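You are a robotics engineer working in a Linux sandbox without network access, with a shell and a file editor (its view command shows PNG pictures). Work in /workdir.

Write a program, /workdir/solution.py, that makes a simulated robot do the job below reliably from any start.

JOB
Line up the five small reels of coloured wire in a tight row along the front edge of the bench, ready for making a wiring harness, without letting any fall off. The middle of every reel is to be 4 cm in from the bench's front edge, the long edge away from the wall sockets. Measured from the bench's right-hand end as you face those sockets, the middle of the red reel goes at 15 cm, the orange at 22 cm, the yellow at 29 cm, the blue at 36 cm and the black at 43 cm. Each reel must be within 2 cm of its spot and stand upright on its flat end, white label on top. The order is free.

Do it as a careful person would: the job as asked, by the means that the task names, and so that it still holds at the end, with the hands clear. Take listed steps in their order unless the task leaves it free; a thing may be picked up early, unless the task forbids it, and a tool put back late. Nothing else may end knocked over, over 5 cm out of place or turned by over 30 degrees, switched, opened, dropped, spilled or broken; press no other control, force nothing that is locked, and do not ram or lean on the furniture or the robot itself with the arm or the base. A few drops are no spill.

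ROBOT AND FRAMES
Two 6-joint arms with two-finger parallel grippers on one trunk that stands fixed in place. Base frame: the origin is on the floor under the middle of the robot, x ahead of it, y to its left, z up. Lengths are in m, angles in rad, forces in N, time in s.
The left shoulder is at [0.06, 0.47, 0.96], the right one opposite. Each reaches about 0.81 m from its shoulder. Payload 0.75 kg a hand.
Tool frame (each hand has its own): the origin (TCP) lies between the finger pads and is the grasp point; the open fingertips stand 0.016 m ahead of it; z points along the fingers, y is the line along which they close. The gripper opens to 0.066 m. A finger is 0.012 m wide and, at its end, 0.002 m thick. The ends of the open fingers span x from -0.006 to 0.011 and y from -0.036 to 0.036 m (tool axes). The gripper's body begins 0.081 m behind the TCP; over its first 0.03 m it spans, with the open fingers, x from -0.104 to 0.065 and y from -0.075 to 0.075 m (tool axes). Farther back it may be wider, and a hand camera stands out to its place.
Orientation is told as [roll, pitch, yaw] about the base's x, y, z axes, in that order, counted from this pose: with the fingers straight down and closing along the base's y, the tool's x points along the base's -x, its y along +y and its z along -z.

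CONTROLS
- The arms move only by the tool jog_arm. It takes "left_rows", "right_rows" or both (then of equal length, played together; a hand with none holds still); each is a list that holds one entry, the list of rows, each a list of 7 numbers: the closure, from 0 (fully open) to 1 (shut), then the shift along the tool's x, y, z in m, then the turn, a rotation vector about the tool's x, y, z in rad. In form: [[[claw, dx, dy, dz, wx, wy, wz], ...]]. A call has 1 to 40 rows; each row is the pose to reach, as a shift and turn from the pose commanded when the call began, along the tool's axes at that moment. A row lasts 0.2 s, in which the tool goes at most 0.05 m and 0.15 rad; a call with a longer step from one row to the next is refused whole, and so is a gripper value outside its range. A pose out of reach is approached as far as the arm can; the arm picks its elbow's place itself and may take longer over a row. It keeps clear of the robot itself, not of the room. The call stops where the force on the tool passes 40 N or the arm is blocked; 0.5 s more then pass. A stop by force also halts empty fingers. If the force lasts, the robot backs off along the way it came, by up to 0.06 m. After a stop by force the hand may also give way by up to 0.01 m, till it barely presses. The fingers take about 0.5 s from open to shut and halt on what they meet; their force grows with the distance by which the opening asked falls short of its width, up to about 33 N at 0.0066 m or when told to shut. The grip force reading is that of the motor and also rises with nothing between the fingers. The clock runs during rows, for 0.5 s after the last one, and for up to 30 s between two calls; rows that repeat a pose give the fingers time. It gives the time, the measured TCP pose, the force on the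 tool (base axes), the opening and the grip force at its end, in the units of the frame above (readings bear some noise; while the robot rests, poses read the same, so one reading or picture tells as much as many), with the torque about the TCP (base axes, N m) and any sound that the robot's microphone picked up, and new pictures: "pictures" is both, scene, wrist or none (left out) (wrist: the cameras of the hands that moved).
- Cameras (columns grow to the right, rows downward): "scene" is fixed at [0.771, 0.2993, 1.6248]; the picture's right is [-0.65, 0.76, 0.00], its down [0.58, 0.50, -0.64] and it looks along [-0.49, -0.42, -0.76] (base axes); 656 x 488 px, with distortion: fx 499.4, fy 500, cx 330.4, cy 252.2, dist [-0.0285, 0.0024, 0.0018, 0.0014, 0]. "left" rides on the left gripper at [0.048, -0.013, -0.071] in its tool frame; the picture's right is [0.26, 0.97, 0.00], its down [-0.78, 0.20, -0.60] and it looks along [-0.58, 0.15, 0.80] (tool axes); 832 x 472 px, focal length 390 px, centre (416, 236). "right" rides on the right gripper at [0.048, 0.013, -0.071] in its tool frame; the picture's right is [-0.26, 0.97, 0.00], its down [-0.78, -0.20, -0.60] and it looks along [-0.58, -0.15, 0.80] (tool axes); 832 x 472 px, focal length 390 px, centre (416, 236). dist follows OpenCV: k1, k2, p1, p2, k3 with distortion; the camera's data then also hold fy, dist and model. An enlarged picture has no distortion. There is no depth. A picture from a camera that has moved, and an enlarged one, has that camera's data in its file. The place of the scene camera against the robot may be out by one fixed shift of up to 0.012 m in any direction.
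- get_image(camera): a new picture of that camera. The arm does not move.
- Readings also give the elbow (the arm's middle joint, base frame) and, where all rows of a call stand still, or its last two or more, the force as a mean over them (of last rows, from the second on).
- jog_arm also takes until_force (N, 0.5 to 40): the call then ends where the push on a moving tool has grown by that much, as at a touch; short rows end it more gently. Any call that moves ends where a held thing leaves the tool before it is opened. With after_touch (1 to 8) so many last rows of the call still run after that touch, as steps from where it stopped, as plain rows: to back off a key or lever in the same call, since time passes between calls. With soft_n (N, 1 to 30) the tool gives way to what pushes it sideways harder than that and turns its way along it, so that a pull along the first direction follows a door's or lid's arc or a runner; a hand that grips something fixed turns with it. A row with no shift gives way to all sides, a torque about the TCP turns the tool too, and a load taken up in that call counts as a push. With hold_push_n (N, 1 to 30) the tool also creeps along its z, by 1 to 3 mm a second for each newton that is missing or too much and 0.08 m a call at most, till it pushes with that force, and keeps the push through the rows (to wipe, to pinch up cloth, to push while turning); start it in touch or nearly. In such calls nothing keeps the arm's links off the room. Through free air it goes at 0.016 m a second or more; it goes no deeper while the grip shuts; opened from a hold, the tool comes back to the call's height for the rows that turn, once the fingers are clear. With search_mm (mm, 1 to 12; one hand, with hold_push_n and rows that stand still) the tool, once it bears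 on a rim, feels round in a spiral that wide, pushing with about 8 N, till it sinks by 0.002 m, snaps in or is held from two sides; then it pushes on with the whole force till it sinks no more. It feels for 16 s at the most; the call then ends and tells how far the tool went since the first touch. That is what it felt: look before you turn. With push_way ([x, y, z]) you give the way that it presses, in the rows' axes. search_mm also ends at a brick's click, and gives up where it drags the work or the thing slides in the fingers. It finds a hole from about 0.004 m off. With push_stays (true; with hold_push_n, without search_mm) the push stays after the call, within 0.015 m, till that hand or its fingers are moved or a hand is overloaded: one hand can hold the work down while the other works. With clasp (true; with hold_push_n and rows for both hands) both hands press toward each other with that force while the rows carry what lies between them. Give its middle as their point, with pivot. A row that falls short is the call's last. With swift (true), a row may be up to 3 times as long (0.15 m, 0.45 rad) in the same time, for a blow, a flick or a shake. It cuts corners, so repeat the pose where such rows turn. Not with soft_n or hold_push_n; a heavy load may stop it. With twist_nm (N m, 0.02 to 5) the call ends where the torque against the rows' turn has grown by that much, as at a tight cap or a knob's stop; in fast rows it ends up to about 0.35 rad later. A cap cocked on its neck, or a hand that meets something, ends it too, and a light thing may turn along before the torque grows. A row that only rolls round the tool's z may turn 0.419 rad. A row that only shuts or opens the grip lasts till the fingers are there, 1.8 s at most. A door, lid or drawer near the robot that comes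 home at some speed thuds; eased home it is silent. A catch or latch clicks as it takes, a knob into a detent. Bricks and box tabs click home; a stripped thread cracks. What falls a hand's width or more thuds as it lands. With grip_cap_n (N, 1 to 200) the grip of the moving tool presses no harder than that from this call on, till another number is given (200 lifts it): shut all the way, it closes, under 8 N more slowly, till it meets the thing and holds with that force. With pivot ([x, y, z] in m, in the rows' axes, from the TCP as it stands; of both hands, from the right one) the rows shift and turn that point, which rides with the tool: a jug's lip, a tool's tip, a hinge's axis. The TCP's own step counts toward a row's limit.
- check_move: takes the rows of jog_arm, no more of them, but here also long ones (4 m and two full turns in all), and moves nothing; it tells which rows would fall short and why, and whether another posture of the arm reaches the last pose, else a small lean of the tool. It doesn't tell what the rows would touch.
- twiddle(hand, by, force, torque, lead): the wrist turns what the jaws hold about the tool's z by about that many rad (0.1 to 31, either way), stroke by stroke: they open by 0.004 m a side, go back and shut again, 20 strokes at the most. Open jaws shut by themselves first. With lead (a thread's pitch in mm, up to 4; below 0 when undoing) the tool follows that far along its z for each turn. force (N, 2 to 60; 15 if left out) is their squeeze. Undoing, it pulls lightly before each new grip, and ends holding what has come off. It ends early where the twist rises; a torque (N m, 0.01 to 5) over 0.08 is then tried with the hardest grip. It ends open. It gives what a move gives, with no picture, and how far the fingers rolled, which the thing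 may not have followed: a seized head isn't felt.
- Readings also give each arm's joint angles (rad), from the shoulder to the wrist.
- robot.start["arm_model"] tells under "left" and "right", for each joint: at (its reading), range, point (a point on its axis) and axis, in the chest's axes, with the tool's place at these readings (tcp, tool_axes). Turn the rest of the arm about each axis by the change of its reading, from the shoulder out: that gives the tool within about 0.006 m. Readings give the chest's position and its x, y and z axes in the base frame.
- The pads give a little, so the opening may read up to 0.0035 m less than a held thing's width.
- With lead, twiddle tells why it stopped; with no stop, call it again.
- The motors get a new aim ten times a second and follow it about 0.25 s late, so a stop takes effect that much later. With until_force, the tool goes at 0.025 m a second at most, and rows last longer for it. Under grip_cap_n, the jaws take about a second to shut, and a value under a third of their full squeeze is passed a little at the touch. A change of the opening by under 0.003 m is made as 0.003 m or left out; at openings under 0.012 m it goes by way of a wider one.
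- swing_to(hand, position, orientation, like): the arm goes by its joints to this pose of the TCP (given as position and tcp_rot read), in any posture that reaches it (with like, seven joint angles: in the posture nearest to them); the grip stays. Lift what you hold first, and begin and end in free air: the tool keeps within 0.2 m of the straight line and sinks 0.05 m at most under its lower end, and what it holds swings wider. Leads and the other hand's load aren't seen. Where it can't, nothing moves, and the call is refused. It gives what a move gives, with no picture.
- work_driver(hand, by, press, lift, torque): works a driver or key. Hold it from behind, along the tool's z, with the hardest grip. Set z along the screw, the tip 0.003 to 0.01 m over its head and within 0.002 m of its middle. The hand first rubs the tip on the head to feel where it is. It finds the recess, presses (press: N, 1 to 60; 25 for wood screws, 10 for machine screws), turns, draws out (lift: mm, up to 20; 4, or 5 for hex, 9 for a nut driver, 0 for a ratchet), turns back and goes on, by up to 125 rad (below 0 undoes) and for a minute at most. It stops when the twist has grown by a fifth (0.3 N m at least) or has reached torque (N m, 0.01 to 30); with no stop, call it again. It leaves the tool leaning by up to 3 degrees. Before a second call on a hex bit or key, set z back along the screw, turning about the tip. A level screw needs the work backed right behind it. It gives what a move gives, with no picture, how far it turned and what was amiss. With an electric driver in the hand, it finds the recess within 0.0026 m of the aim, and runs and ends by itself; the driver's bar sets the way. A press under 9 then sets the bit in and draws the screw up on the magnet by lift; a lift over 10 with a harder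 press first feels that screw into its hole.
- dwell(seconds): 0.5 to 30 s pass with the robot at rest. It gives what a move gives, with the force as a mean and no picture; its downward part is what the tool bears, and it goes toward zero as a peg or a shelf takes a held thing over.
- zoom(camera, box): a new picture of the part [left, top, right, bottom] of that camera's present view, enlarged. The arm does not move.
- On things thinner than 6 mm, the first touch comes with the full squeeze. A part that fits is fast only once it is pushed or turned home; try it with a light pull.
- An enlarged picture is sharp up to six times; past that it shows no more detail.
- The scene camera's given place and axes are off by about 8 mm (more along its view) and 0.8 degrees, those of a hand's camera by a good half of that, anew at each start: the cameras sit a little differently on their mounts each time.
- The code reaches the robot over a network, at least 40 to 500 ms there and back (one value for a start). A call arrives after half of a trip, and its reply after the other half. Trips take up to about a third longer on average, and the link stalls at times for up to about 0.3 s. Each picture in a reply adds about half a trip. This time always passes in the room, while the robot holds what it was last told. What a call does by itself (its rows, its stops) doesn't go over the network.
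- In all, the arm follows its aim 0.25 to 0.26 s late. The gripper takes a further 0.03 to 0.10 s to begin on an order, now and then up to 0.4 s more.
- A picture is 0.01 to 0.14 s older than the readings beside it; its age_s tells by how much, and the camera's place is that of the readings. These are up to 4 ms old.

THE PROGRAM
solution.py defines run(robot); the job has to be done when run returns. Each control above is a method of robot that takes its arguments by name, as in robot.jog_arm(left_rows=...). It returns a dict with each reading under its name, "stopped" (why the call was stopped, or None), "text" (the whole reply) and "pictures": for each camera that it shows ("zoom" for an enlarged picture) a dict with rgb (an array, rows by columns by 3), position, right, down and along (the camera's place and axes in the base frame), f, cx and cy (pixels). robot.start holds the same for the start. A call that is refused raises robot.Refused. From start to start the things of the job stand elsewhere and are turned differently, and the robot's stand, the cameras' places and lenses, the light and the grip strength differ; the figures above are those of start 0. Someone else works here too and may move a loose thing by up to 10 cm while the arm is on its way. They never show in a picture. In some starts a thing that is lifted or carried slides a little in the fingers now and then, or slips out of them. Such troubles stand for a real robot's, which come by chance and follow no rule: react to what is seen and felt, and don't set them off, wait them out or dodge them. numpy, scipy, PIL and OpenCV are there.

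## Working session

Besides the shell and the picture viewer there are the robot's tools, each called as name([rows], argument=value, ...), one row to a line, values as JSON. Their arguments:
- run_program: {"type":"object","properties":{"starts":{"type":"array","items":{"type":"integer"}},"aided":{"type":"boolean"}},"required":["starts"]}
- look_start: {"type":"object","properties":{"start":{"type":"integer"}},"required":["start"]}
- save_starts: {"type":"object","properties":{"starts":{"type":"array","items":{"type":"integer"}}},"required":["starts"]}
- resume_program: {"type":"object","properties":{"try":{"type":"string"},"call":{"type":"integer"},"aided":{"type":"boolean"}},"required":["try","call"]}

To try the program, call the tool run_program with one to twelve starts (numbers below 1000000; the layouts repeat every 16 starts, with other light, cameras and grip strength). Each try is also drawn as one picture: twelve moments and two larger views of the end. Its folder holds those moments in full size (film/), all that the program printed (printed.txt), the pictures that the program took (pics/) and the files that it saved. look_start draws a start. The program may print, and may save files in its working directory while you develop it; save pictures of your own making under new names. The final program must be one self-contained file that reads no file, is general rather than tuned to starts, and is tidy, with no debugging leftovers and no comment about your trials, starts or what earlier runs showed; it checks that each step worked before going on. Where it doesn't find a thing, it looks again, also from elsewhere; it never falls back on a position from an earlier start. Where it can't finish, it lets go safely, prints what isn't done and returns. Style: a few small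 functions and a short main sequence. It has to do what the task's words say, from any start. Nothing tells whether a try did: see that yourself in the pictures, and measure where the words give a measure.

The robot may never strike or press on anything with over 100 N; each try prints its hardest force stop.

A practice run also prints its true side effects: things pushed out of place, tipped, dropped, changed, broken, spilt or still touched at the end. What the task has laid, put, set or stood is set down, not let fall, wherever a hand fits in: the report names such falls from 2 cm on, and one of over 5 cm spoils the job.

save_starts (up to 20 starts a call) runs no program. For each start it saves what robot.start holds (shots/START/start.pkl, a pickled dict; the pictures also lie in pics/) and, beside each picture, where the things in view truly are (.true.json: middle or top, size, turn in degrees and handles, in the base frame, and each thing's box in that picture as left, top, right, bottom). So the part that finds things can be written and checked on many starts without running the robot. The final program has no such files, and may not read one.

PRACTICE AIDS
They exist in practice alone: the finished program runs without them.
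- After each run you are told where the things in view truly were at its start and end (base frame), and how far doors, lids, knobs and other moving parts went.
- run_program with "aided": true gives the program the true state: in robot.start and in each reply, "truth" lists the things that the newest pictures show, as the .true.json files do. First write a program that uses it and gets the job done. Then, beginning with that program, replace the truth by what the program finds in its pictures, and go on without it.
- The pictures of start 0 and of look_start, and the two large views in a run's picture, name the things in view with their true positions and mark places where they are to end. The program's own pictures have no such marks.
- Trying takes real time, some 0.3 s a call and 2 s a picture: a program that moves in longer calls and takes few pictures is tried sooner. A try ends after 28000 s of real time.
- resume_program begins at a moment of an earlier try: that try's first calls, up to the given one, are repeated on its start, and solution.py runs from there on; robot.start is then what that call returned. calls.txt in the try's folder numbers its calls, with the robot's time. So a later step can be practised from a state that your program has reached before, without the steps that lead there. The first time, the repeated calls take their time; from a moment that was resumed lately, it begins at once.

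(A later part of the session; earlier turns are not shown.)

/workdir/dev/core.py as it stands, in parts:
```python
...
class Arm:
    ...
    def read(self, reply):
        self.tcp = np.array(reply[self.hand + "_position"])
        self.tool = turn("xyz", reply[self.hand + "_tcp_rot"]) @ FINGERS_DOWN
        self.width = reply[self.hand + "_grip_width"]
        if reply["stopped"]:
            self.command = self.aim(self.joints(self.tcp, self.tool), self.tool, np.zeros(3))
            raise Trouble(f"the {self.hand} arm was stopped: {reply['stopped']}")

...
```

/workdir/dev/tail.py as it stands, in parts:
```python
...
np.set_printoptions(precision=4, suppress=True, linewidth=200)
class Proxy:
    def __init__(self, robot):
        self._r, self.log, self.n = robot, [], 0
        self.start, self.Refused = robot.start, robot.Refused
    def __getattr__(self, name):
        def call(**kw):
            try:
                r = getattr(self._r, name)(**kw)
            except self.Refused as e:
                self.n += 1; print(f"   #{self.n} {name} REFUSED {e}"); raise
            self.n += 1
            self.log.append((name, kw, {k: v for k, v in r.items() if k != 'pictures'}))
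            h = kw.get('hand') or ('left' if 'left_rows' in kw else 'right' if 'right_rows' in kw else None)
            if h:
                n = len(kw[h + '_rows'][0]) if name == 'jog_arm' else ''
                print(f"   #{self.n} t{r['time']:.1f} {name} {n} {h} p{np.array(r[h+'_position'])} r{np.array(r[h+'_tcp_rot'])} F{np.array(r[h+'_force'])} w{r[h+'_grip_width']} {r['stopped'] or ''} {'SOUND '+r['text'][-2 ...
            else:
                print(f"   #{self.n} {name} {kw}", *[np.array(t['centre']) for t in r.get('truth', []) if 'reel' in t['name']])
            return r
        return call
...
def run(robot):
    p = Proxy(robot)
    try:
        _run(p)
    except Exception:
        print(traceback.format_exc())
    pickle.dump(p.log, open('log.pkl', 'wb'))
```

View /workdir/runs/008_start0/film.png

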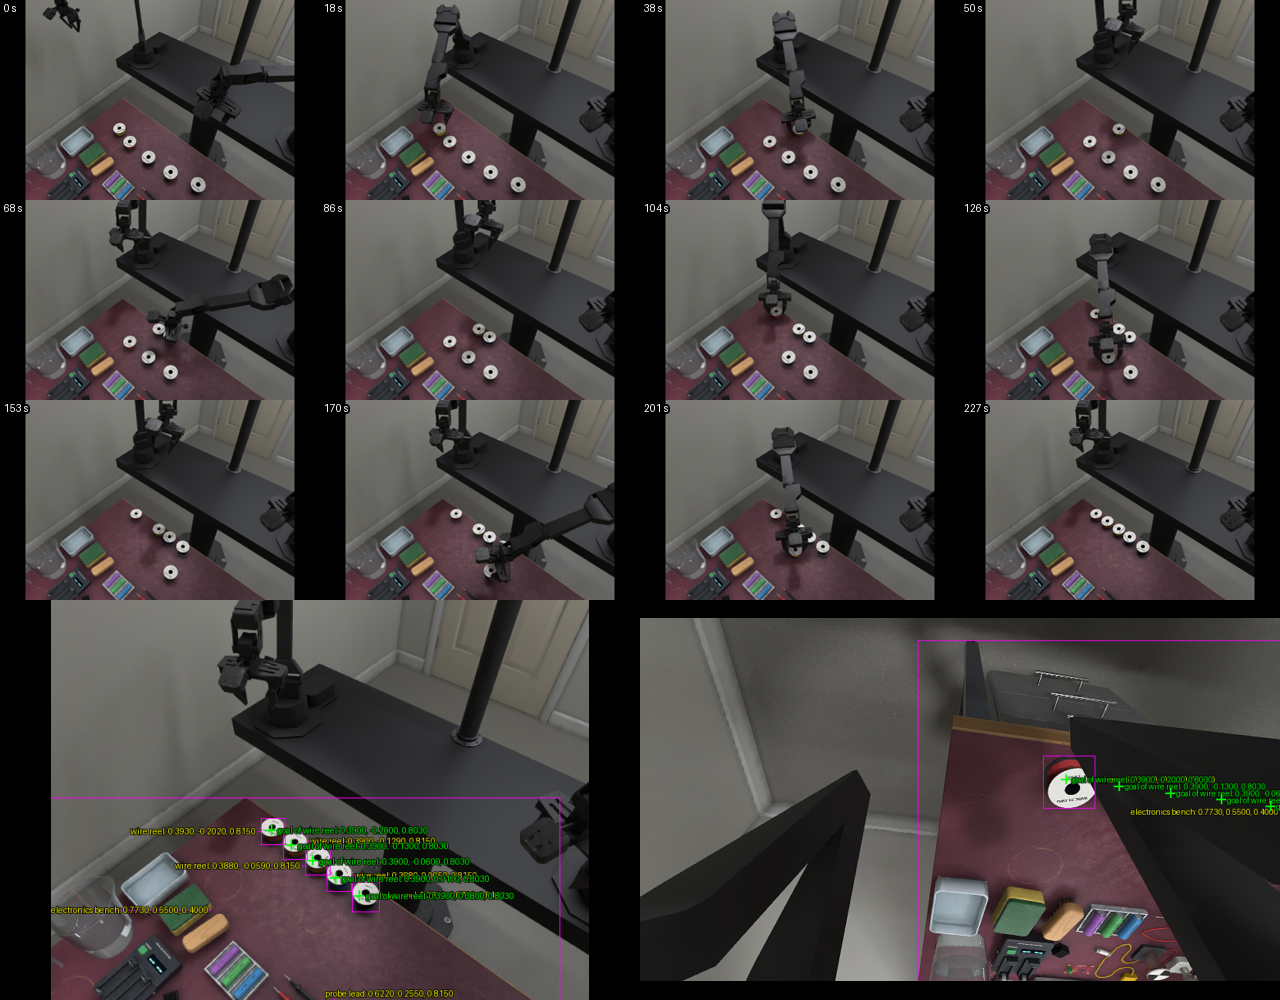

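```bash
cd /workdir; cut -c1-190 runs/008_start0/printed.txt | head -150
```

```text
   #1 t1.1 swing_to  left p[0.3109 0.2176 1.0284] r[0.026 0.024 0.003] F[  9.9 -11.1   5.4] w0.0661  
   #2 get_image {'camera': 'left'} [ 0.52  -0.113  0.815] [0.51  0.11  0.815] [ 0.503 -0.201  0.815] [0.48  0.22  0.815] [0.52  0.    0.815]
find_mount_shift [-0.0022 -0.0019  0.0031]
   #3 t2.8 swing_to  left p[0.263  0.3476 1.0555] r[ 0.004  0.021 -0.4  ] F[ 9.7 -6.9  4. ] w0.0661  
   #4 t5.3 swing_to  right p[ 0.3119 -0.2196  1.0277] r[-0.027  0.03   0.   ] F[10.9  9.6  2.9] w0.0661  
   #5 get_image {'camera': 'right'} [ 0.52  -0.113  0.815] [0.51  0.11  0.815] [ 0.503 -0.201  0.815] [0.48  0.22  0.815] [0.52  0.    0.815]
find_mount_shift [-0.0005 -0.0022  0.0055]
   #6 t7.0 swing_to  right p[ 0.2628 -0.3472  1.0551] r[-0.004  0.018  0.396] F[9.9 6.5 4.1] w0.0661  
   #7 t8.7 swing_to  right p[ 0.2487 -0.1627  1.1583] r[-0.058 -0.173  0.27 ] F[ -5.6 -12.2 -11.7] w0.0661  
   #8 t10.2 jog_arm 3 right p[ 0.2484 -0.1621  1.1587] r[-0.058 -0.173  0.267] F[ -6.3 -10.9  -9.8] w0.0  
   #9 get_image {'camera': 'right'} [ 0.52  -0.113  0.815] [0.51  0.11  0.815] [ 0.503 -0.201  0.815] [0.48  0.22  0.815] [0.52  0.    0.815]
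   #10 t12.4 jog_arm 3 right p[ 0.2483 -0.1619  1.1587] r[-0.056 -0.173  0.267] F[-0.4  0.7  1.2] w0.0661  
   #11 get_image {'camera': 'right'} [ 0.52  -0.113  0.815] [0.51  0.11  0.815] [ 0.503 -0.201  0.815] [0.48  0.22  0.815] [0.52  0.    0.815]
survey {'red': '(170.7,236.4)', 'yellow': '(153.7,148.2)', 'black': '(170.5,348.6)', 'orange': '(160.7,458.8)', 'blue': '(130.4,568.9)', 'top': np.float64(0.8287), 'yaw': np.float64(0.08)}
plan cost 0.7 yellow right (153.7,148.2) -> (40.0,290.0) lean 10 yaws [30.7917 50.8413]
   #12 t14.1 swing_to  right p[ 0.4874 -0.2142  0.9561] r[ 0.002 -0.166  0.534] F[1.3 0.6 6.1] w0.0661  
   #13 get_image {'camera': 'right'} [ 0.52  -0.113  0.815] [0.51  0.11  0.815] [ 0.503 -0.201  0.815] [0.48  0.22  0.815] [0.52  0.    0.815]
sight [ 0.5056 -0.2022  0.8296] diff [0.3454 2.3861 0.9138] level [ 0.148 -1.4    0.   ]
   #14 t16.6 jog_arm 9 right p[ 0.4997 -0.2072  0.8662] r[ 0.01  -0.147  0.534] F[1.6 2.3 5.2] w0.0661  
   #15 get_image {'camera': 'right'} [ 0.52  -0.113  0.815] [0.51  0.11  0.815] [ 0.503 -0.201  0.815] [0.48  0.22  0.815] [0.52  0.    0.815]
sight [ 0.505  -0.202   0.8296] diff [-0.5608  0.2581  0.0123] level [ 0.1016 -1.1952  0.    ]
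   #16 t17.9 jog_arm 3 right p[ 0.4974 -0.2074  0.8648] r[ 0.011 -0.147  0.538] F[19.  10.8 -4. ] w0.0661  
   #17 t19.1 jog_arm 3 right p[ 0.4995 -0.2057  0.8674] r[ 0.01  -0.157  0.538] F[ 4.3  1.5 -7.5] w0.0661  
   #18 get_image {'camera': 'right'} [ 0.52  -0.113  0.815] [0.51  0.11  0.815] [ 0.503 -0.201  0.815] [0.48  0.22  0.815] [0.52  0.    0.815]
sight [ 0.5051 -0.2022  0.8297] diff [ 0.1042 -0.231   0.0853] level [ 0.1426 -1.1973  0.    ]
   #19 t21.4 jog_arm 8 right p[ 0.5012 -0.2032  0.8197] r[ 0.011 -0.145  0.536] F[-13.9  -8.4   2.3] w0.0661  
   #20 t22.6 jog_arm 3 right p[ 0.506  -0.2024  0.822 ] r[ 0.009 -0.155  0.534] F[-15.8  -8.7   1.5] w0.0661  
   #21 t24.0 jog_arm 3 right p[ 0.5064 -0.2026  0.822 ] r[ 0.011 -0.157  0.536] F[-7.1 -2.4  4.2] w0.0542  
route (['(153.7,148.2)', '(110.0,167.5)', '(40.0,290.0)'], 0.015)
   #22 t25.4 jog_arm 4 right p[ 0.5068 -0.2028  0.8342] r[ 0.01  -0.148  0.536] F[ 0.5  1.1 -9.6] w0.0542  
   #23 get_image {'camera': 'right'} [ 0.52  -0.113  0.815] [0.51  0.11  0.815] [ 0.505 -0.203  0.827] [0.48  0.22  0.815] [0.52  0.    0.815]
held_offset (0.2,-1.2)
   #24 t30.7 jog_arm 22 right p[ 0.3916 -0.06    0.8381] r[ 0.014 -0.16   0.888] F[-11.9 -14.5   0.6] w0.0542  
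   #25 get_image {'camera': 'right'} [ 0.52  -0.113  0.815] [0.51  0.11  0.815] [ 0.39 -0.06  0.83] [0.48  0.22  0.815] [0.52  0.    0.815]
held_offset (0.7,-1.2)
   #26 t32.0 jog_arm 3 right p[ 0.3886 -0.0612  0.8347] r[ 0.016 -0.153  0.887] F[4.  3.6 4.3] w0.0542  
   #27 t33.2 jog_arm 3 right p[ 0.3885 -0.0612  0.8347] r[ 0.016 -0.152  0.887] F[ 5.6  5.  -7.5] w0.0542  
   #28 t34.4 jog_arm 3 right p[ 0.3913 -0.0589  0.8385] r[ 0.012 -0.163  0.886] F[-0.6 -0.5 -9. ] w0.0542  
   #29 t35.5 jog_arm 3 right p[ 0.3899 -0.0605  0.837 ] r[ 0.012 -0.157  0.886] F[14.  16.2 -6.6] w0.0542  
   #30 t37.5 jog_arm 7 right p[ 0.3899 -0.0589  0.8229] r[ 0.011 -0.166  0.887] F[-0.5 -2.8 12.1] w0.0542  
   #31 t38.3 jog_arm 1 right p[ 0.39   -0.0587  0.8229] r[ 0.012 -0.166  0.887] F[ 8.9 13.3  1.9] w0.0542  
   #32 t40.3 jog_arm 3 right p[ 0.3897 -0.0584  0.8229] r[ 0.016 -0.166  0.885] F[-0.3  0.3  1.2] w0.0661  
   #33 t42.7 jog_arm 9 right p[ 0.3889 -0.0635  0.8657] r[ 0.018 -0.166  0.885] F[ 0.4  1.1 -9.3] w0.0661  
   #34 t44.5 jog_arm 6 right p[ 0.3864 -0.0678  0.9469] r[ 0.018 -0.171  0.885] F[ 1.1  1.5 -8.6] w0.0661  
   #35 t45.9 swing_to  right p[ 0.2548 -0.157   1.1469] r[-0.078 -0.128  0.285] F[ 2.   1.  -6.3] w0.0661  
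   #36 t47.5 jog_arm 3 right p[ 0.2539 -0.1583  1.1497] r[-0.075 -0.131  0.281] F[ 5.7 13.   6.7] w0.0  
   #37 get_image {'camera': 'right'} [ 0.52  -0.113  0.815] [0.51  0.11  0.815] [ 0.388 -0.059  0.815] [0.48  0.22  0.815] [0.52  0.    0.815]
   #38 t50.1 jog_arm 3 right p[ 0.2534 -0.1581  1.1497] r[-0.073 -0.127  0.281] F[0.1 0.6 1.8] w0.0658  
   #39 get_image {'camera': 'right'} [ 0.52  -0.113  0.815] [0.51  0.11  0.815] [ 0.388 -0.059  0.815] [0.48  0.22  0.815] [0.52  0.    0.815]
survey {'red': '(170.8,236.8)', 'black': '(170.9,350.2)', 'yellow': '(38.5,291.4)', 'orange': '(160.7,460.3)', 'blue': '(130.4,570.3)', 'top': np.float64(0.8276), 'yaw': np.float64(0.65)}
plan cost 0.7 blue left (130.4,570.3) -> (40.0,360.0) lean 10 yaws [-30.8175 -54.2795]
   #40 t51.9 swing_to  right p[ 0.2612 -0.3485  1.0553] r[-0.007  0.026  0.396] F[10.2  6.7  6. ] w0.0658  
   #41 t53.5 swing_to  left p[0.4586 0.2308 0.95  ] r[ 0.    -0.15  -0.534] F[-13.1   6.7  -0.3] w0.0661  
   #42 get_image {'camera': 'left'} [ 0.52  -0.113  0.815] [0.51  0.11  0.815] [ 0.388 -0.059  0.815] [0.48  0.22  0.815] [0.52  0.    0.815]
sight [0.4837 0.2224 0.8297] diff [3.6041 3.0296 2.0657] level [ 0.0567 -0.9951  0.    ]
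   #43 t55.9 jog_arm 8 left p[0.477  0.2258 0.866 ] r[-0.006 -0.157 -0.537] F[ 1.6 -0.8  6.1] w0.0661  
   #44 get_image {'camera': 'left'} [ 0.52  -0.113  0.815] [0.51  0.11  0.815] [ 0.388 -0.059  0.815] [0.48  0.22  0.815] [0.52  0.    0.815]
sight [0.4826 0.2214 0.8297] diff [-1.051  -1.0023  0.0454] level [ 0.0676 -0.9848  0.    ]
   #45 t58.2 jog_arm 8 left p[0.4787 0.2209 0.8201] r[-0.011 -0.155 -0.536] F[ 3.8 -2.1  5.1] w0.0661  
   #46 t59.4 jog_arm 3 left p[0.4823 0.2214 0.8203] r[-0.01  -0.159 -0.536] F[-13.6   7.4   1.7] w0.0661  
   #47 t60.7 jog_arm 3 left p[0.4833 0.2214 0.8203] r[-0.009 -0.161 -0.536] F[-5.   2.5  3.8] w0.0549  
route (['(130.4,570.3)', '(72.5,492.5)', '(60.0,380.0)', '(40.0,360.0)'], 0.015)
   #48 t62.1 jog_arm 4 left p[0.4832 0.2215 0.8335] r[-0.009 -0.159 -0.536] F[ 0.6 -1.7 -9.3] w0.0549  
   #49 get_image {'camera': 'left'} [ 0.52  -0.113  0.815] [0.51  0.11  0.815] [ 0.388 -0.059  0.815] [0.481 0.221 0.828] [0.52  0.    0.815]
held_offset (-0.1,0.4)
   #50 t68.4 jog_arm 28 left p[0.392  0.008  0.8355] r[-0.012 -0.166 -0.944] F[-12.2  18.6   0.3] w0.0549  
   #51 get_image {'camera': 'left'} [ 0.52  -0.113  0.815] [0.51  0.11  0.815] [ 0.388 -0.059  0.815] [0.389 0.007 0.83 ] [0.52  0.    0.815]
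held_offset (0.0,0.0)
   #52 t69.8 jog_arm 3 left p[0.3924 0.0083 0.835 ] r[-0.011 -0.166 -0.944] F[ 3.8 -5.9  2.4] w0.0549  
   #53 t71.8 jog_arm 7 left p[0.3915 0.0065 0.8201] r[-0.012 -0.174 -0.944] F[ 5.9 -6.6 13.1] w0.0549  
   #54 t72.5 jog_arm 1 left p[0.3915 0.0064 0.8201] r[-0.01  -0.174 -0.944] F[ 2.4 -2.2 -0.6] w0.0549  
   #55 t73.9 jog_arm 3 left p[0.3917 0.0065 0.8202] r[-0.009 -0.175 -0.946] F[ 2.1 -2.1  0.4] w0.0658  
   #56 t76.3 jog_arm 9 left p[0.3888 0.0101 0.864 ] r[-0.008 -0.175 -0.944] F[ 0.   0.6 -7.6] w0.0658  
   #57 t78.0 jog_arm 6 left p[0.3863 0.0138 0.9474] r[-0.01  -0.187 -0.946] F[-0.4 -0.4 -7.9] w0.0658  
   #58 t79.9 swing_to  left p[0.2624 0.3472 1.055 ] r[ 0.005  0.016 -0.405] F[ 8.7 -7.3  3.6] w0.0658  
   #59 t81.6 swing_to  right p[ 0.2505 -0.1649  1.1582] r[-0.056 -0.155  0.276] F[ -4.9 -13.3 -12.2] w0.0658  
   #60 t83.3 jog_arm 3 right p[ 0.2502 -0.1636  1.1585] r[-0.054 -0.153  0.278] F[-3.8 -5.7 -5.6] w0.0  
   #61 get_image {'camera': 'right'} [ 0.52  -0.113  0.815] [0.51  0.11  0.815] [ 0.388 -0.059  0.815] [0.388 0.005 0.815] [0.52  0.    0.815]
   #62 t85.5 jog_arm 3 right p[ 0.2504 -0.1636  1.1587] r[-0.054 -0.153  0.278] F[-0.2 -3.  -2.8] w0.0661  
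   #63 get_image {'camera': 'right'} [ 0.52  -0.113  0.815] [0.51  0.11  0.815] [ 0.388 -0.059  0.815] [0.388 0.005 0.815] [0.52  0.    0.815]
survey {'red': '(170.9,236.9)', 'blue': '(38.7,354.9)', 'yellow': '(38.4,290.8)', 'black': '(170.5,349.6)', 'orange': '(160.4,459.7)', 'top': np.float64(0.8276), 'yaw': np.float64(0.43)}
plan cost 1.4 red right (170.9,236.9) -> (40.0,150.0) lean 20 yaws [37.64   38.9684]
   #64 t87.4 swing_to  right p[ 0.4902 -0.1366  0.9493] r[ 0.003 -0.339  0.656] F[1.4 2.2 5.2] w0.0661  
   #65 get_image {'camera': 'right'} [ 0.52  -0.113  0.815] [0.51  0.11  0.815] [ 0.388 -0.059  0.815] [0.388 0.005 0.815] [0.52  0.    0.815]
sight [ 0.5228 -0.1147  0.8294] diff [ 0.6587 -1.1358  1.7909] level [ 0.1808 -1.2955  0.    ]
   #66 t90.2 jog_arm 10 right p[ 0.5113 -0.1237  0.8629] r[ 0.014 -0.321  0.653] F[-14.2 -10.8   2.2] w0.0661  
   #67 t91.3 jog_arm 3 right p[ 0.5105 -0.1257  0.8616] r[ 0.011 -0.321  0.653] F[11.6  8.8 -5.5] w0.0661  
   #68 t92.5 jog_arm 3 right p[ 0.5091 -0.1253  0.8618] r[ 0.01  -0.318  0.653] F[16.4 12.1 -4.7] w0.0661  
   #69 t93.7 jog_arm 3 right p[ 0.5125 -0.1216  0.868 ] r[ 0.014 -0.335  0.653] F[ 0.7  0.1 -8.8] w0.0661  
   #70 get_image {'camera': 'right'} [ 0.52  -0.113  0.815] [0.51  0.11  0.815] [ 0.388 -0.059  0.815] [0.388 0.005 0.815] [0.52  0.    0.815]
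sight [ 0.5226 -0.1145  0.8295] diff [-0.1264  0.1429  0.1639] level [ 0.2774 -1.1204  0.    ]
   #71 t96.2 jog_arm 9 right p[ 0.522  -0.1141  0.8229] r[ 0.014 -0.332  0.651] F[-13.2 -11.9   3.1] w0.0661  
   #72 t97.6 jog_arm 3 right p[ 0.5233 -0.1135  0.8232] r[ 0.007 -0.333  0.653] F[-14.4 -11.2   2.2] w0.0542  
route (['(170.9,236.9)', '(40.0,150.0)'], 0.015)
   #73 t99.0 jog_arm 4 right p[ 0.5231 -0.1132  0.8349] r[ 0.009 -0.328  0.651] F[ 0.6  0.  -9.6] w0.0542  
   #74 t100.2 jog_arm 3 right p[ 0.5219 -0.1138  0.8364] r[ 0.011 -0.326  0.651] F[17.5 14.2 -7.2] w0.0542  
   #75 get_image {'camera': 'right'} [ 0.52  -0.113  0.829] [0.51  0.11  0.815] [ 0.388 -0.059  0.815] [0.388 0.005 0.815] [0.52  0.    0.815]
held_offset (0.9,-0.9)
   #76 t104.3 jog_arm 17 right p[ 0.3913 -0.2026  0.8366] r[ 0.012 -0.319  0.679] F[13.6  9.4 -7.4] w0.0542  
   #77 get_image {'camera': 'right'} [ 0.389 -0.202  0.829] [0.51  0.11  0.815] [ 0.388 -0.059  0.815] [0.388 0.005 0.815] [0.52  0.    0.815]
held_offset (0.0,0.0)
   #78 t106.6 jog_arm 8 right p[ 0.3951 -0.2023  0.8227] r[ 0.011 -0.33   0.679] F[-0.4 -0.5 12.1] w0.0542  
   #79 t107.4 jog_arm 1 right p[ 0.3952 -0.2023  0.8228] r[ 0.011 -0.33   0.677] F[-2.7 -1.5 -3.5] w0.0542  
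   #80 t109.6 jog_arm 3 right p[ 0.3951 -0.2023  0.8228] r[ 0.011 -0.328  0.677] F[-1.5 -1.5 -1.2] w0.0661  
   #81 t112.0 jog_arm 9 right p[ 0.3863 -0.209   0.8631] r[ 0.014 -0.325  0.677] F[10.3  8.5 -6.9] w0.0661  
   #82 t113.8 jog_arm 6 right p[ 0.3769 -0.2181  0.9411] r[ 0.01  -0.335  0.677] F[  1.4   0.8 -10. ] w0.0661  
   #83 t115.7 swing_to  right p[ 0.2522 -0.1618  1.1536] r[-0.065 -0.145  0.276] F[ -3.1  -7.8 -10.1] w0.0661  
   #84 t117.2 jog_arm 3 right p[ 0.2521 -0.1619  1.1541] r[-0.065 -0.145  0.274] F[ 0.1  1.  -1.2] w0.0  
   #85 get_image {'camera': 'right'} [ 0.393 -0.202  0.815] [0.51  0.11  0.815] [ 0.388 -0.059  0.815] [0.388 0.005 0.815] [0.52  0.    0.815]
   #86 t119.0 jog_arm 3 right p[ 0.2518 -0.1617  1.1542] r[-0.063 -0.145  0.276] F[-1.8 -4.2 -8. ] w0.0661  
survey {'red': '(43.3,147.1)', 'orange': '(160.3,459.2)', 'black': '(170.4,349.2)', 'blue': '(38.7,354.5)', 'yellow': '(38.3,290.4)', 'top': np.float64(0.8294), 'yaw': np.float64(0.19)}
plan cost 3.8 black right (170.4,349.2) -> (40.0,430.0) lean 30 yaws [45.3699 58.8461]
   #87 t121.0 swing_to  right p[ 0.4811 -0.0411  0.9414] r[-0.002 -0.511  0.789] F[2.  1.8 6.1] w0.0661  
   #88 get_image {'camera': 'right'} [ 0.393 -0.202  0.815] [0.51  0.11  0.815] [ 0.388 -0.059  0.815] [0.388 0.005 0.815] [0.52  0.    0.815]
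sight [ 0.5235 -0.0021  0.8294] diff [ 1.5603 -0.1823  0.0057] level [ 0.3301 -1.1132  0.    ]
   #89 t123.3 jog_arm 8 right p[ 0.5082 -0.0179  0.8612] r[ 0.007 -0.499  0.785] F[-15.7 -14.5   2.8] w0.0661  
   #90 get_image {'camera': 'right'} [ 0.393 -0.202  0.815] [0.51  0.11  0.815] [ 0.388 -0.059  0.815] [0.388 0.005 0.815] [0.52  0.    0.815]
sight [ 0.5233 -0.0015  0.8296] diff [-0.2648  0.5918  0.2526] level [ 0.356 -1.072  0.   ]
   #91 t125.7 jog_arm 8 right p[0.5232 0.0019 0.8237] r[ 0.009 -0.508  0.792] F[-16.7 -16.7   3.9] w0.0661  
   #92 t126.9 jog_arm 3 right p[ 0.524  -0.0011  0.8223] r[ 0.009 -0.501  0.787] F[18.4 20.7 -4.1] w0.0661  
   #93 t128.3 jog_arm 3 right p[ 0.5241 -0.0016  0.8225] r[ 0.012 -0.501  0.784] F[ 5.9  8.1 -0.9] w0.0532  
route (['(170.4,349.2)', '(122.5,380.0)', '(110.0,392.5)', '(72.5,442.5)', '(60.0,442.5)', '(40.0,430.0)'], 0.015)
   #94 t129.7 jog_arm 4 right p[ 0.5269 -0.0002  0.8363] r[ 0.009 -0.504  0.787] F[ 5.2  4.4 -9.5] w0.0532  
   #95 t130.8 jog_arm 3 right p[ 0.524  -0.0023  0.8382] r[ 0.009 -0.499  0.787] F[23.6 22.6 -5.5] w0.0532  
   #96 get_image {'camera': 'right'} [ 0.393 -0.202  0.815] [0.51  0.11  0.815] [ 0.388 -0.059  0.815] [0.388 0.005 0.815] [ 0.521 -0.002  0.831]
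held_offset (0.0,0.0)
   #97 t135.5 jog_arm 20 right p[0.3917 0.0781 0.8309] r[ 0.018 -0.494  1.021] F[15.8 23.2 -6.8] w0.0532  
   #98 get_image {'camera': 'right'} [ 0.393 -0.202  0.815] [0.51  0.11  0.815] [ 0.388 -0.059  0.815] [0.388 0.005 0.815] [0.389 0.078 0.823]
held_offset (0.0,0.0)
   #99 t136.9 jog_arm 3 right p[0.3911 0.0777 0.8359] r[ 0.016 -0.501  1.023] F[14.5 24.8 -7.2] w0.0532  
   #100 t138.1 jog_arm 3 right p[0.3922 0.0793 0.8383] r[ 0.014 -0.508  1.024] F[-12.7 -21.1   0.7] w0.0532  
   #101 t140.1 jog_arm 7 right p[0.3917 0.0796 0.823 ] r[ 0.014 -0.513  1.025] F[-2.1 -4.  11.1] w0.0532  
   #102 t140.9 jog_arm 1 right p[0.3917 0.0797 0.823 ] r[ 0.012 -0.513  1.026] F[ 7.1 10.3 -0.4] w0.0532  
   #103 t142.5 jog_arm 3 right p[0.3914 0.0793 0.8229] r[ 0.012 -0.51   1.028] F[-4.8 -8.6 -1.2] w0.0661  
   #104 t144.7 jog_arm 8 right p[0.3826 0.0646 0.8604] r[ 0.014 -0.506  1.026] F[11.5 19.3 -5.2] w0.0661  
   #105 t146.4 jog_arm 6 right p[0.3723 0.0472 0.9335] r[ 0.016 -0.508  1.026] F[11.4 18.1 -3.2] w0.0661  
   #106 t148.3 swing_to  right p[ 0.2547 -0.1569  1.148 ] r[-0.077 -0.129  0.274] F[ 2.3  0.7 -7.6] w0.0661  
   #107 t149.9 jog_arm 3 right p[ 0.2537 -0.1576  1.1497] r[-0.078 -0.131  0.271] F[-0.4  0.5 -8.7] w0.0  
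   #108 get_image {'camera': 'right'} [ 0.393 -0.202  0.815] [0.51  0.11  0.815] [ 0.388 -0.059  0.815] [0.388 0.005 0.815] [0.389 0.079 0.815]
   #109 t152.9 jog_arm 3 right p[ 0.2536 -0.1575  1.1499] r[-0.078 -0.131  0.271] F[-0.1 -1.7 -1.8] w0.0661  
survey {'black': '(39.5,429.1)', 'red': '(43.5,147.1)', 'orange': '(160.7,459.8)', 'blue': '(38.9,354.8)', 'yellow': '(38.5,290.6)', 'top': np.float64(0.8287), 'yaw': np.float64(0.02)}
plan cost 6.1 orange left (160.7,459.8) -> (125.0,350.0) lean 25 yaws [-38.3906 -48.2838]
   #110 t154.6 swing_to  right p[ 0.2619 -0.3487  1.0547] r[-0.007  0.028  0.403] F[9.3 6.9 5.2] w0.0661  
   #111 t156.3 swing_to  left p[0.4731 0.1445 0.9412] r[ 0.    -0.412 -0.667] F[-12.3   9.7  -0.1] w0.0658  
   #112 get_image {'camera': 'left'} [ 0.393 -0.202  0.815] [0.51  0.11  0.815] [ 0.388 -0.059  0.815] [0.388 0.005 0.815] [0.389 0.079 0.815]
sight [0.5149 0.113  0.8291] diff [1.8635 2.0611 0.4326] level [ 0.5594 -1.4601  0.    ]
   #113 t158.6 jog_arm 8 left p[0.4992 0.1261 0.8619] r[-0.021 -0.414 -0.663] F[-12.3   9.4   2.8] w0.0658  
   #114 get_image {'camera': 'left'} [ 0.393 -0.202  0.815] [0.51  0.11  0.815] [ 0.388 -0.059  0.815] [0.388 0.005 0.815] [0.389 0.079 0.815]
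sight [0.5135 0.1119 0.8292] diff [-1.4258 -1.1677  0.074 ] level [ 0.582  -1.5354  0.    ]
   #115 t159.9 jog_arm 3 left p[0.4993 0.122  0.8641] r[-0.026 -0.424 -0.665] F[ 3.1 -1.8 -6.2] w0.0658  
```

```bash
cd /workdir/dev; ls ../runs/008_start0; python - <<'E'
s=open('tail.py').read()
s=s.replace("class Proxy:","""_print = print
_lines = []
def print(*a):
    t = ' '.join(map(str, a)); _lines.append(t)
    if not t.startswith(('   #', 'survey', 'plan', 'sight', 'held_offset', 'route', 'find_mount', 'done')): _print(t)
class Proxy:""")
s=s.replace("    pickle.dump(p.log, open('log.pkl', 'wb'))","    pickle.dump((robot.start.get('truth'), p.log), open('log.pkl', 'wb'))\n    open('log.txt', 'w').write('\\n'.join(_lines))")
open('tail.py','w').write(s)
E
cat core.py tail.py > ../solution.py
```

```text
calls.txt
film
film.png
log.pkl
pics
printed.txt
solution.py
```

run_program(starts=[1,2,3,4,5,6,7,8], aided=true)

```text
start 1: the program ran to its end; ended at 274 s after 163 calls; force stops 0; side effects: none; picture: runs/009_start1/film.png
truly, at the start (base frame, m): wire reel middle [0.499, -0.108, 0.815], turned -79.0 degrees; electronics bench middle [0.773, 0.55, 0.4], turned -90.0 degrees; wire reel middle [0.51, 0.11, 0.815], turned -90.0 degrees; wire reel middle [0.495, -0.197, 0.815], turned 66.0 degrees; wire reel middle [0.48, 0.22, 0.815], turned -90.0 degrees; wire reel middle [0.52, 0.0, 0.815], turned -90.0 degrees; meter probe middle [0.622, 0.112, 0.805], turned -90.0 degrees; probe lead middle [0.622, 0.255, 0.815]; meter probe middle [0.652, 0.112, 0.805], turned -90.0 degrees; multimeter dial middle [0.677, 0.25, 0.839], turned to 0.0 degrees (shut 0.0, open 120.0); lithium cell middle [0.68, 0.02, 0.812], turned -90.0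 degrees; probe lead middle [0.693, 0.151, 0.809]; lithium cell middle [0.68, -0.014, 0.812], turned -90.0 degrees; multimeter middle [0.689, 0.25, 0.82], turned -90.0 degrees; cell tray middle [0.68, -0.015, 0.805], turned -90.0 degrees; lithium cell middle [0.68, -0.048, 0.812], turned -90.0 degrees
truly, at the end (base frame, m): wire reel middle [0.391, -0.197, 0.815], turned -79.0 degrees; electronics bench middle [0.773, 0.55, 0.4], turned -90.0 degrees; wire reel middle [0.394, -0.123, 0.815], turned -80.0 degrees; wire reel middle [0.387, -0.06, 0.815], turned 85.0 degrees; wire reel middle [0.388, 0.008, 0.815], turned -71.0 degrees; wire reel middle [0.385, 0.078, 0.815], turned -96.0 degrees; probe lead middle [0.622, 0.255, 0.815]
truly, parts that move: multimeter dial turns from 0 (shut) to 120 (open) degrees: 0 at the start, 0 to 0 on the way, 0 at the end; charge button slides from 0 (shut) to 3 (open) mm: -0 at the start, -0 to -0 on the way, -0 at the end; second sprung contact slides from 0 (shut) to 3 (open) mm: -0 at the start, -0 to -0 on the way, -0 at the end; first sprung contact slides from 0 (shut) to 3 (open) mm: -0 at the start, -0 to -0 on the way, -0 at the end; test motor disc turns from 0 (shut) to 360 (open) degrees: -0 at the start, -0 to -0 on the way, -0 at the end
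the blue reel is not where it was

start 2: the program ran to its end; ended at 197 s after 133 calls; force stops 0; side effects: none; picture: runs/009_start2/film.png
truly, at the start (base frame, m): wire reel middle [0.46, -0.11, 0.815], turned -90.0 degrees; electronics bench middle [0.723, 0.55, 0.4], turned -90.0 degrees; wire reel middle [0.46, 0.11, 0.815], turned -90.0 degrees; wire reel middle [0.469, -0.219, 0.815], turned -156.0 degrees; wire reel middle [0.43, 0.22, 0.815], turned -90.0 degrees; wire reel middle [0.47, 0.0, 0.815], turned -90.0 degrees; sponge middle [0.615, -0.195, 0.816]; board brush middle [0.62, -0.115, 0.817], turned -10.0 degrees; lithium cell middle [0.63, -0.048, 0.812], turned -90.0 degrees; meter probe middle [0.572, 0.112, 0.805], turned -90.0 degrees; water dish middle [0.618, -0.3, 0.816], turned -90.0 degrees; lithium cell middle [0.63, -0.014, 0.812], turned -90.0 degrees; cell tray middle [0.63, -0.015, 0.805], turned -90.0 degrees; meter probe middle [0.602, 0.112, 0.805], turned -90.0 degrees; probe lead middle [0.572, 0.255, 0.815]; lithium cell middle [0.63, 0.02, 0.812], turned -90.0 degrees
truly, at the end (base frame, m): wire reel middle [0.342, -0.201, 0.815], turned -89.0 degrees; electronics bench middle [0.723, 0.55, 0.4], turned -90.0 degrees; wire reel middle [0.342, -0.127, 0.815], turned -113.0 degrees; wire reel middle [0.343, -0.061, 0.815], turned -131.0 degrees; wire reel middle [0.339, 0.014, 0.815], turned -115.0 degrees; wire reel middle [0.341, 0.077, 0.815], turned -96.0 degrees; probe lead middle [0.572, 0.255, 0.815]; multimeter dial middle [0.627, 0.25, 0.839], turned to 0.0 degrees (shut 0.0, open 120.0); water dish middle [0.618, -0.3, 0.816], turned -90.0 degrees
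truly, parts that move: multimeter dial turns from 0 (shut) to 120 (open) degrees: 0 at the start, 0 to 0 on the way, 0 at the end; charge button slides from 0 (shut) to 3 (open) mm: -0 at the start, -0 to -0 on the way, -0 at the end; second sprung contact slides from 0 (shut) to 3 (open) mm: -0 at the start, -0 to -0 on the way, -0 at the end; first sprung contact slides from 0 (shut) to 3 (open) mm: -0 at the start, -0 to -0 on the way, -0 at the end; test motor disc turns from 0 (shut) to 360 (open) degrees: -0 at the start, -0 to -0 on the way, -0 at the end

start 3: the program ran to its end; ended at 218 s after 163 calls; force stops 0; side effects: none; picture: runs/009_start3/film.png
truly, at the start (base frame, m): wire reel middle [0.473, -0.096, 0.815], turned 23.0 degrees; electronics bench middle [0.723, 0.55, 0.4], turned -90.0 degrees; wire reel middle [0.46, 0.11, 0.815], turned -90.0 degrees; wire reel middle [0.475, -0.199, 0.815], turned 98.0 degrees; wire reel middle [0.43, 0.22, 0.815], turned -90.0 degrees; wire reel middle [0.47, 0.0, 0.815], turned -90.0 degrees; meter probe middle [0.572, 0.112, 0.805], turned -90.0 degrees; sponge middle [0.615, -0.195, 0.816]; probe lead middle [0.572, 0.255, 0.815]; water dish middle [0.618, -0.3, 0.816], turned -90.0 degrees; board brush middle [0.62, -0.115, 0.817], turned -10.0 degrees; meter probe middle [0.602, 0.112, 0.805], turned -90.0 degrees; multimeter dial middle [0.627, 0.25, 0.839], turned to 0.0 degrees (shut 0.0, open 120.0); probe lead middle [0.643, 0.151, 0.809]; lithium cell middle [0.63, -0.048, 0.812], turned -90.0 degrees; multimeter middle [0.639, 0.25, 0.82], turned -90.0 degrees
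truly, at the end (base frame, m): wire reel middle [0.341, -0.199, 0.815], turned 26.0 degrees; electronics bench middle [0.723, 0.55, 0.4], turned -90.0 degrees; wire reel middle [0.339, -0.13, 0.815], turned -114.0 degrees; wire reel middle [0.339, -0.06, 0.815], turned 121.0 degrees; wire reel middle [0.339, 0.005, 0.815], turned -114.0 degrees; wire reel middle [0.337, 0.081, 0.815], turned -75.0 degrees; probe lead middle [0.572, 0.255, 0.815]; water dish middle [0.618, -0.3, 0.816], turned -90.0 degrees
truly, parts that move: multimeter dial turns from 0 (shut) to 120 (open) degrees: 0 at the start, 0 to 0 on the way, 0 at the end; charge button slides from 0 (shut) to 3 (open) mm: -0 at the start, -0 to -0 on the way, -0 at the end; first sprung contact slides from 0 (shut) to 3 (open) mm: -0 at the start, -0 to -0 on the way, -0 at the end; second sprung contact slides from 0 (shut) to 3 (open) mm: -0 at the start, -0 to -0 on the way, -0 at the end; test motor disc turns from 0 (shut) to 360 (open) degrees: -0 at the start, -0 to -0 on the way, -0 at the end

start 4: the program ran to its end; ended at 347 s after 228 calls; force stops 0; side effects: none; picture: runs/009_start4/film.png
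truly, at the start (base frame, m): wire reel middle [0.477, -0.191, 0.815], turned -71.0 degrees; electronics bench middle [0.723, 0.5, 0.4], turned -90.0 degrees; wire reel middle [0.46, 0.06, 0.815], turned -90.0 degrees; wire reel middle [0.452, -0.282, 0.815], turned -64.0 degrees; wire reel middle [0.43, 0.17, 0.815], turned -90.0 degrees; wire reel middle [0.47, -0.05, 0.815], turned -90.0 degrees; sponge middle [0.615, -0.245, 0.816]; water dish middle [0.618, -0.35, 0.816], turned -90.0 degrees; board brush middle [0.62, -0.165, 0.817], turned -10.0 degrees; meter probe middle [0.572, 0.062, 0.805], turned -90.0 degrees; lithium cell middle [0.63, -0.098, 0.812], turned -90.0 degrees; charge button middle [0.726, -0.23, 0.828], slid to -0.0 (shut 0.0, open 0.003); measuring jug middle [0.77, -0.325, 0.872], turned 0.0 degrees; probe lead middle [0.572, 0.205, 0.815]; meter probe middle [0.602, 0.062, 0.805], turned -90.0 degrees; lithium cell middle [0.63, -0.064, 0.812], turned -90.0 degrees
truly, at the end (base frame, m): wire reel middle [0.345, -0.251, 0.815], turned -71.0 degrees; electronics bench middle [0.723, 0.5, 0.4], turned -90.0 degrees; wire reel middle [0.343, -0.175, 0.815], turned -54.0 degrees; wire reel middle [0.341, -0.111, 0.815], turned -38.0 degrees; wire reel middle [0.34, -0.04, 0.815], turned -112.0 degrees; wire reel middle [0.339, 0.028, 0.815], turned -65.0 degrees; probe lead middle [0.572, 0.205, 0.815]; water dish middle [0.618, -0.35, 0.816], turned -90.0 degrees; sponge middle [0.615, -0.245, 0.816]
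truly, parts that move: charge button slides from 0 (shut) to 3 (open) mm: -0 at the start, -0 to -0 on the way, -0 at the end; multimeter dial turns from 0 (shut) to 120 (open) degrees: 0 at the start, 0 to 0 on the way, 0 at the end; second sprung contact slides from 0 (shut) to 3 (open) mm: -0 at the start, -0 to -0 on the way, -0 at the end; first sprung contact slides from 0 (shut) to 3 (open) mm: -0 at the start, -0 to -0 on the way, -0 at the end; test motor disc turns from 0 (shut) to 360 (open) degrees: -0 at the start, -0 to -0 on the way, -0 at the end
the red reel is not where it was

start 5: the program ran to its end; ended at 540 s after 393 calls; force stops 0; side effects: none; picture: runs/009_start5/film.png
truly, at the start (base frame, m): wire reel middle [0.501, -0.123, 0.815], turned -179.0 degrees; electronics bench middle [0.773, 0.55, 0.4], turned -90.0 degrees; wire reel middle [0.51, 0.11, 0.815], turned -90.0 degrees; wire reel middle [0.513, -0.208, 0.815], turned 2.0 degrees; wire reel middle [0.48, 0.22, 0.815], turned -90.0 degrees; wire reel middle [0.52, 0.0, 0.815], turned -90.0 degrees; meter probe middle [0.622, 0.112, 0.805], turned -90.0 degrees; probe lead middle [0.622, 0.255, 0.815]; meter probe middle [0.652, 0.112, 0.805], turned -90.0 degrees; multimeter dial middle [0.677, 0.25, 0.839], turned to 0.0 degrees (shut 0.0, open 120.0); sponge middle [0.665, -0.195, 0.816]; probe lead middle [0.693, 0.151, 0.809]; board brush middle [0.67, -0.115, 0.817], turned -10.0 degrees; lithium cell middle [0.68, 0.02, 0.812], turned -90.0 degrees; multimeter middle [0.689, 0.25, 0.82], turned -90.0 degrees; lithium cell middle [0.68, -0.014, 0.812], turned -90.0 degrees
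truly, at the end (base frame, m): wire reel middle [0.393, -0.2, 0.815], turned -179.0 degrees; electronics bench middle [0.773, 0.55, 0.4], turned -90.0 degrees; wire reel middle [0.5, 0.002, 0.815], turned -98.0 degrees; wire reel middle [0.395, -0.058, 0.815], turned 13.0 degrees; wire reel middle [0.391, 0.014, 0.815], turned -114.0 degrees; wire reel middle [0.391, 0.082, 0.815], turned -104.0 degrees
truly, parts that move: multimeter dial turns from 0 (shut) to 120 (open) degrees: 0 at the start, 0 to 0 on the way, 0 at the end; test motor disc turns from 0 (shut) to 360 (open) degrees: -0 at the start, -0 to -0 on the way, -0 at the end; charge button slides from 0 (shut) to 3 (open) mm: -0 at the start, -0 to -0 on the way, -0 at the end; second sprung contact slides from 0 (shut) to 3 (open) mm: -0 at the start, -0 to -0 on the way, -0 at the end; first sprung contact slides from 0 (shut) to 3 (open) mm: -0 at the start, -0 to -0 on the way, -0 at the end
the orange reel is not where it was
the orange reel is not where it was
the orange reel is not where it was
the orange reel is not where it was
the orange reel is not where it was
the orange reel is not where it was
the orange reel is not where it was
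the orange reel is not where it was
the orange reel is not where it was
the orange reel is not where it was
the orange reel is not where it was
the orange reel is not where it was
the orange reel is not where it was
the orange reel is not where it was
the orange reel is not where it was
the orange reel is not where it was
the orange reel is not where it was
the orange reel is not where it was
NOT DONE: the orange reel is 172 mm from its spot

start 6: the program ran to its end; ended at 312 s after 180 calls; force stops 0; side effects: none; picture: runs/009_start6/film.png
truly, at the start (base frame, m): wire reel middle [0.475, -0.084, 0.815], turned 11.0 degrees; electronics bench middle [0.723, 0.6, 0.4], turned -90.0 degrees; wire reel middle [0.46, 0.16, 0.815], turned -90.0 degrees; wire reel middle [0.448, -0.165, 0.815], turned -72.0 degrees; wire reel middle [0.43, 0.27, 0.815], turned -90.0 degrees; wire reel middle [0.47, 0.05, 0.815], turned -90.0 degrees; meter probe middle [0.572, 0.162, 0.805], turned -90.0 degrees; meter probe middle [0.602, 0.162, 0.805], turned -90.0 degrees; probe lead middle [0.572, 0.305, 0.815]; lithium cell middle [0.63, 0.07, 0.812], turned -90.0 degrees; lithium cell middle [0.63, 0.036, 0.812], turned -90.0 degrees; sponge middle [0.615, -0.145, 0.816]; cell tray middle [0.63, 0.035, 0.805], turned -90.0 degrees; probe lead middle [0.643, 0.201, 0.809]; lithium cell middle [0.63, 0.002, 0.812], turned -90.0 degrees; multimeter dial middle [0.627, 0.3, 0.839], turned to 0.0 degrees (shut 0.0, open 120.0)
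truly, at the end (base frame, m): wire reel middle [0.34, -0.149, 0.815], turned 18.0 degrees; electronics bench middle [0.723, 0.6, 0.4], turned -90.0 degrees; wire reel middle [0.337, -0.085, 0.815], turned -114.0 degrees; wire reel middle [0.34, -0.008, 0.815], turned -50.0 degrees; wire reel middle [0.334, 0.058, 0.815], turned -117.0 degrees; wire reel middle [0.338, 0.128, 0.815], turned -97.0 degrees; meter probe middle [0.572, 0.162, 0.805], turned -90.0 degrees; water dish middle [0.618, -0.25, 0.816], turned -90.0 degrees
truly, parts that move: multimeter dial turns from 0 (shut) to 120 (open) degrees: 0 at the start, 0 to 0 on the way, 0 at the end; charge button slides from 0 (shut) to 3 (open) mm: -0 at the start, -0 to -0 on the way, -0 at the end; first sprung contact slides from 0 (shut) to 3 (open) mm: -0 at the start, -0 to -0 on the way, -0 at the end; second sprung contact slides from 0 (shut) to 3 (open) mm: -0 at the start, -0 to -0 on the way, -0 at the end; test motor disc turns from 0 (shut) to 360 (open) degrees: -0 at the start, -0 to -0 on the way, -0 at the end

start 7: the program ran to its end; ended at 245 s after 189 calls; force stops 0; side effects: none; picture: runs/009_start7/film.png
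truly, at the start (base frame, m): wire reel middle [0.465, -0.185, 0.815], turned 104.0 degrees; electronics bench middle [0.723, 0.5, 0.4], turned -90.0 degrees; wire reel middle [0.46, 0.06, 0.815], turned -90.0 degrees; wire reel middle [0.479, -0.272, 0.815], turned 111.0 degrees; wire reel middle [0.43, 0.17, 0.815], turned -90.0 degrees; wire reel middle [0.47, -0.05, 0.815], turned -90.0 degrees; meter probe middle [0.572, 0.062, 0.805], turned -90.0 degrees; board brush middle [0.62, -0.165, 0.817], turned -10.0 degrees; sponge middle [0.615, -0.245, 0.816]; meter probe middle [0.602, 0.062, 0.805], turned -90.0 degrees; probe lead middle [0.572, 0.205, 0.815]; lithium cell middle [0.63, -0.098, 0.812], turned -90.0 degrees; lithium cell middle [0.63, -0.03, 0.812], turned -90.0 degrees; lithium cell middle [0.63, -0.064, 0.812], turned -90.0 degrees; cell tray middle [0.63, -0.065, 0.805], turned -90.0 degrees; water dish middle [0.618, -0.35, 0.816], turned -90.0 degrees
truly, at the end (base frame, m): wire reel middle [0.339, -0.247, 0.815], turned 109.0 degrees; electronics bench middle [0.723, 0.5, 0.4], turned -90.0 degrees; wire reel middle [0.341, -0.177, 0.815], turned -71.0 degrees; wire reel middle [0.337, -0.11, 0.815], turned 129.0 degrees; wire reel middle [0.338, -0.039, 0.815], turned -113.0 degrees; wire reel middle [0.34, 0.033, 0.815], turned -65.0 degrees; probe lead middle [0.572, 0.205, 0.815]; water dish middle [0.618, -0.35, 0.816], turned -90.0 degrees; sponge middle [0.615, -0.245, 0.816]
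truly, parts that move: multimeter dial turns from 0 (shut) to 120 (open) degrees: 0 at the start, 0 to 0 on the way, 0 at the end; test motor disc turns from 0 (shut) to 360 (open) degrees: -0 at the start, -0 to -0 on the way, -0 at the end; charge button slides from 0 (shut) to 3 (open) mm: -0 at the start, -0 to -0 on the way, -0 at the end; second sprung contact slides from 0 (shut) to 3 (open) mm: -0 at the start, -0 to -0 on the way, -0 at the end; first sprung contact slides from 0 (shut) to 3 (open) mm: -0 at the start, -0 to -0 on the way, -0 at the end

start 8: the program ran to its end; ended at 303 s after 187 calls; force stops 0; side effects: none; picture: runs/009_start8/film.png
truly, at the start (base frame, m): wire reel middle [0.502, -0.132, 0.815], turned 75.0 degrees; electronics bench middle [0.773, 0.55, 0.4], turned -90.0 degrees; wire reel middle [0.51, 0.11, 0.815], turned -90.0 degrees; wire reel middle [0.528, -0.237, 0.815], turned -56.0 degrees; wire reel middle [0.48, 0.22, 0.815], turned -90.0 degrees; wire reel middle [0.52, 0.0, 0.815], turned -90.0 degrees; meter probe middle [0.622, 0.112, 0.805], turned -90.0 degrees; probe lead middle [0.622, 0.255, 0.815]; meter probe middle [0.652, 0.112, 0.805], turned -90.0 degrees; multimeter dial middle [0.677, 0.25, 0.839], turned to 0.0 degrees (shut 0.0, open 120.0); lithium cell middle [0.68, 0.02, 0.812], turned -90.0 degrees; probe lead middle [0.693, 0.151, 0.809]; lithium cell middle [0.68, -0.014, 0.812], turned -90.0 degrees; cell tray middle [0.68, -0.015, 0.805], turned -90.0 degrees; multimeter middle [0.689, 0.25, 0.82], turned -90.0 degrees; sponge middle [0.665, -0.195, 0.816]
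truly, at the end (base frame, m): wire reel middle [0.39, -0.2, 0.815], turned 77.0 degrees; electronics bench middle [0.773, 0.55, 0.4], turned -90.0 degrees; wire reel middle [0.389, -0.13, 0.815], turned -40.0 degrees; wire reel middle [0.392, -0.058, 0.815], turned -21.0 degrees; wire reel middle [0.394, 0.006, 0.815], turned -114.0 degrees; wire reel middle [0.388, 0.08, 0.815], turned -95.0 degrees; probe lead middle [0.622, 0.255, 0.815]
truly, parts that move: multimeter dial turns from 0 (shut) to 120 (open) degrees: 0 at the start, 0 to 0 on the way, 0 at the end; test motor disc turns from 0 (shut) to 360 (open) degrees: -0 at the start, -0 to -0 on the way, -0 at the end; charge button slides from 0 (shut) to 3 (open) mm: -0 at the start, -0 to -0 on the way, -0 at the end; first sprung contact slides from 0 (shut) to 3 (open) mm: -0 at the start, -0 to -0 on the way, -0 at the end; second sprung contact slides from 0 (shut) to 3 (open) mm: -0 at the start, -0 to -0 on the way, -0 at the end
```

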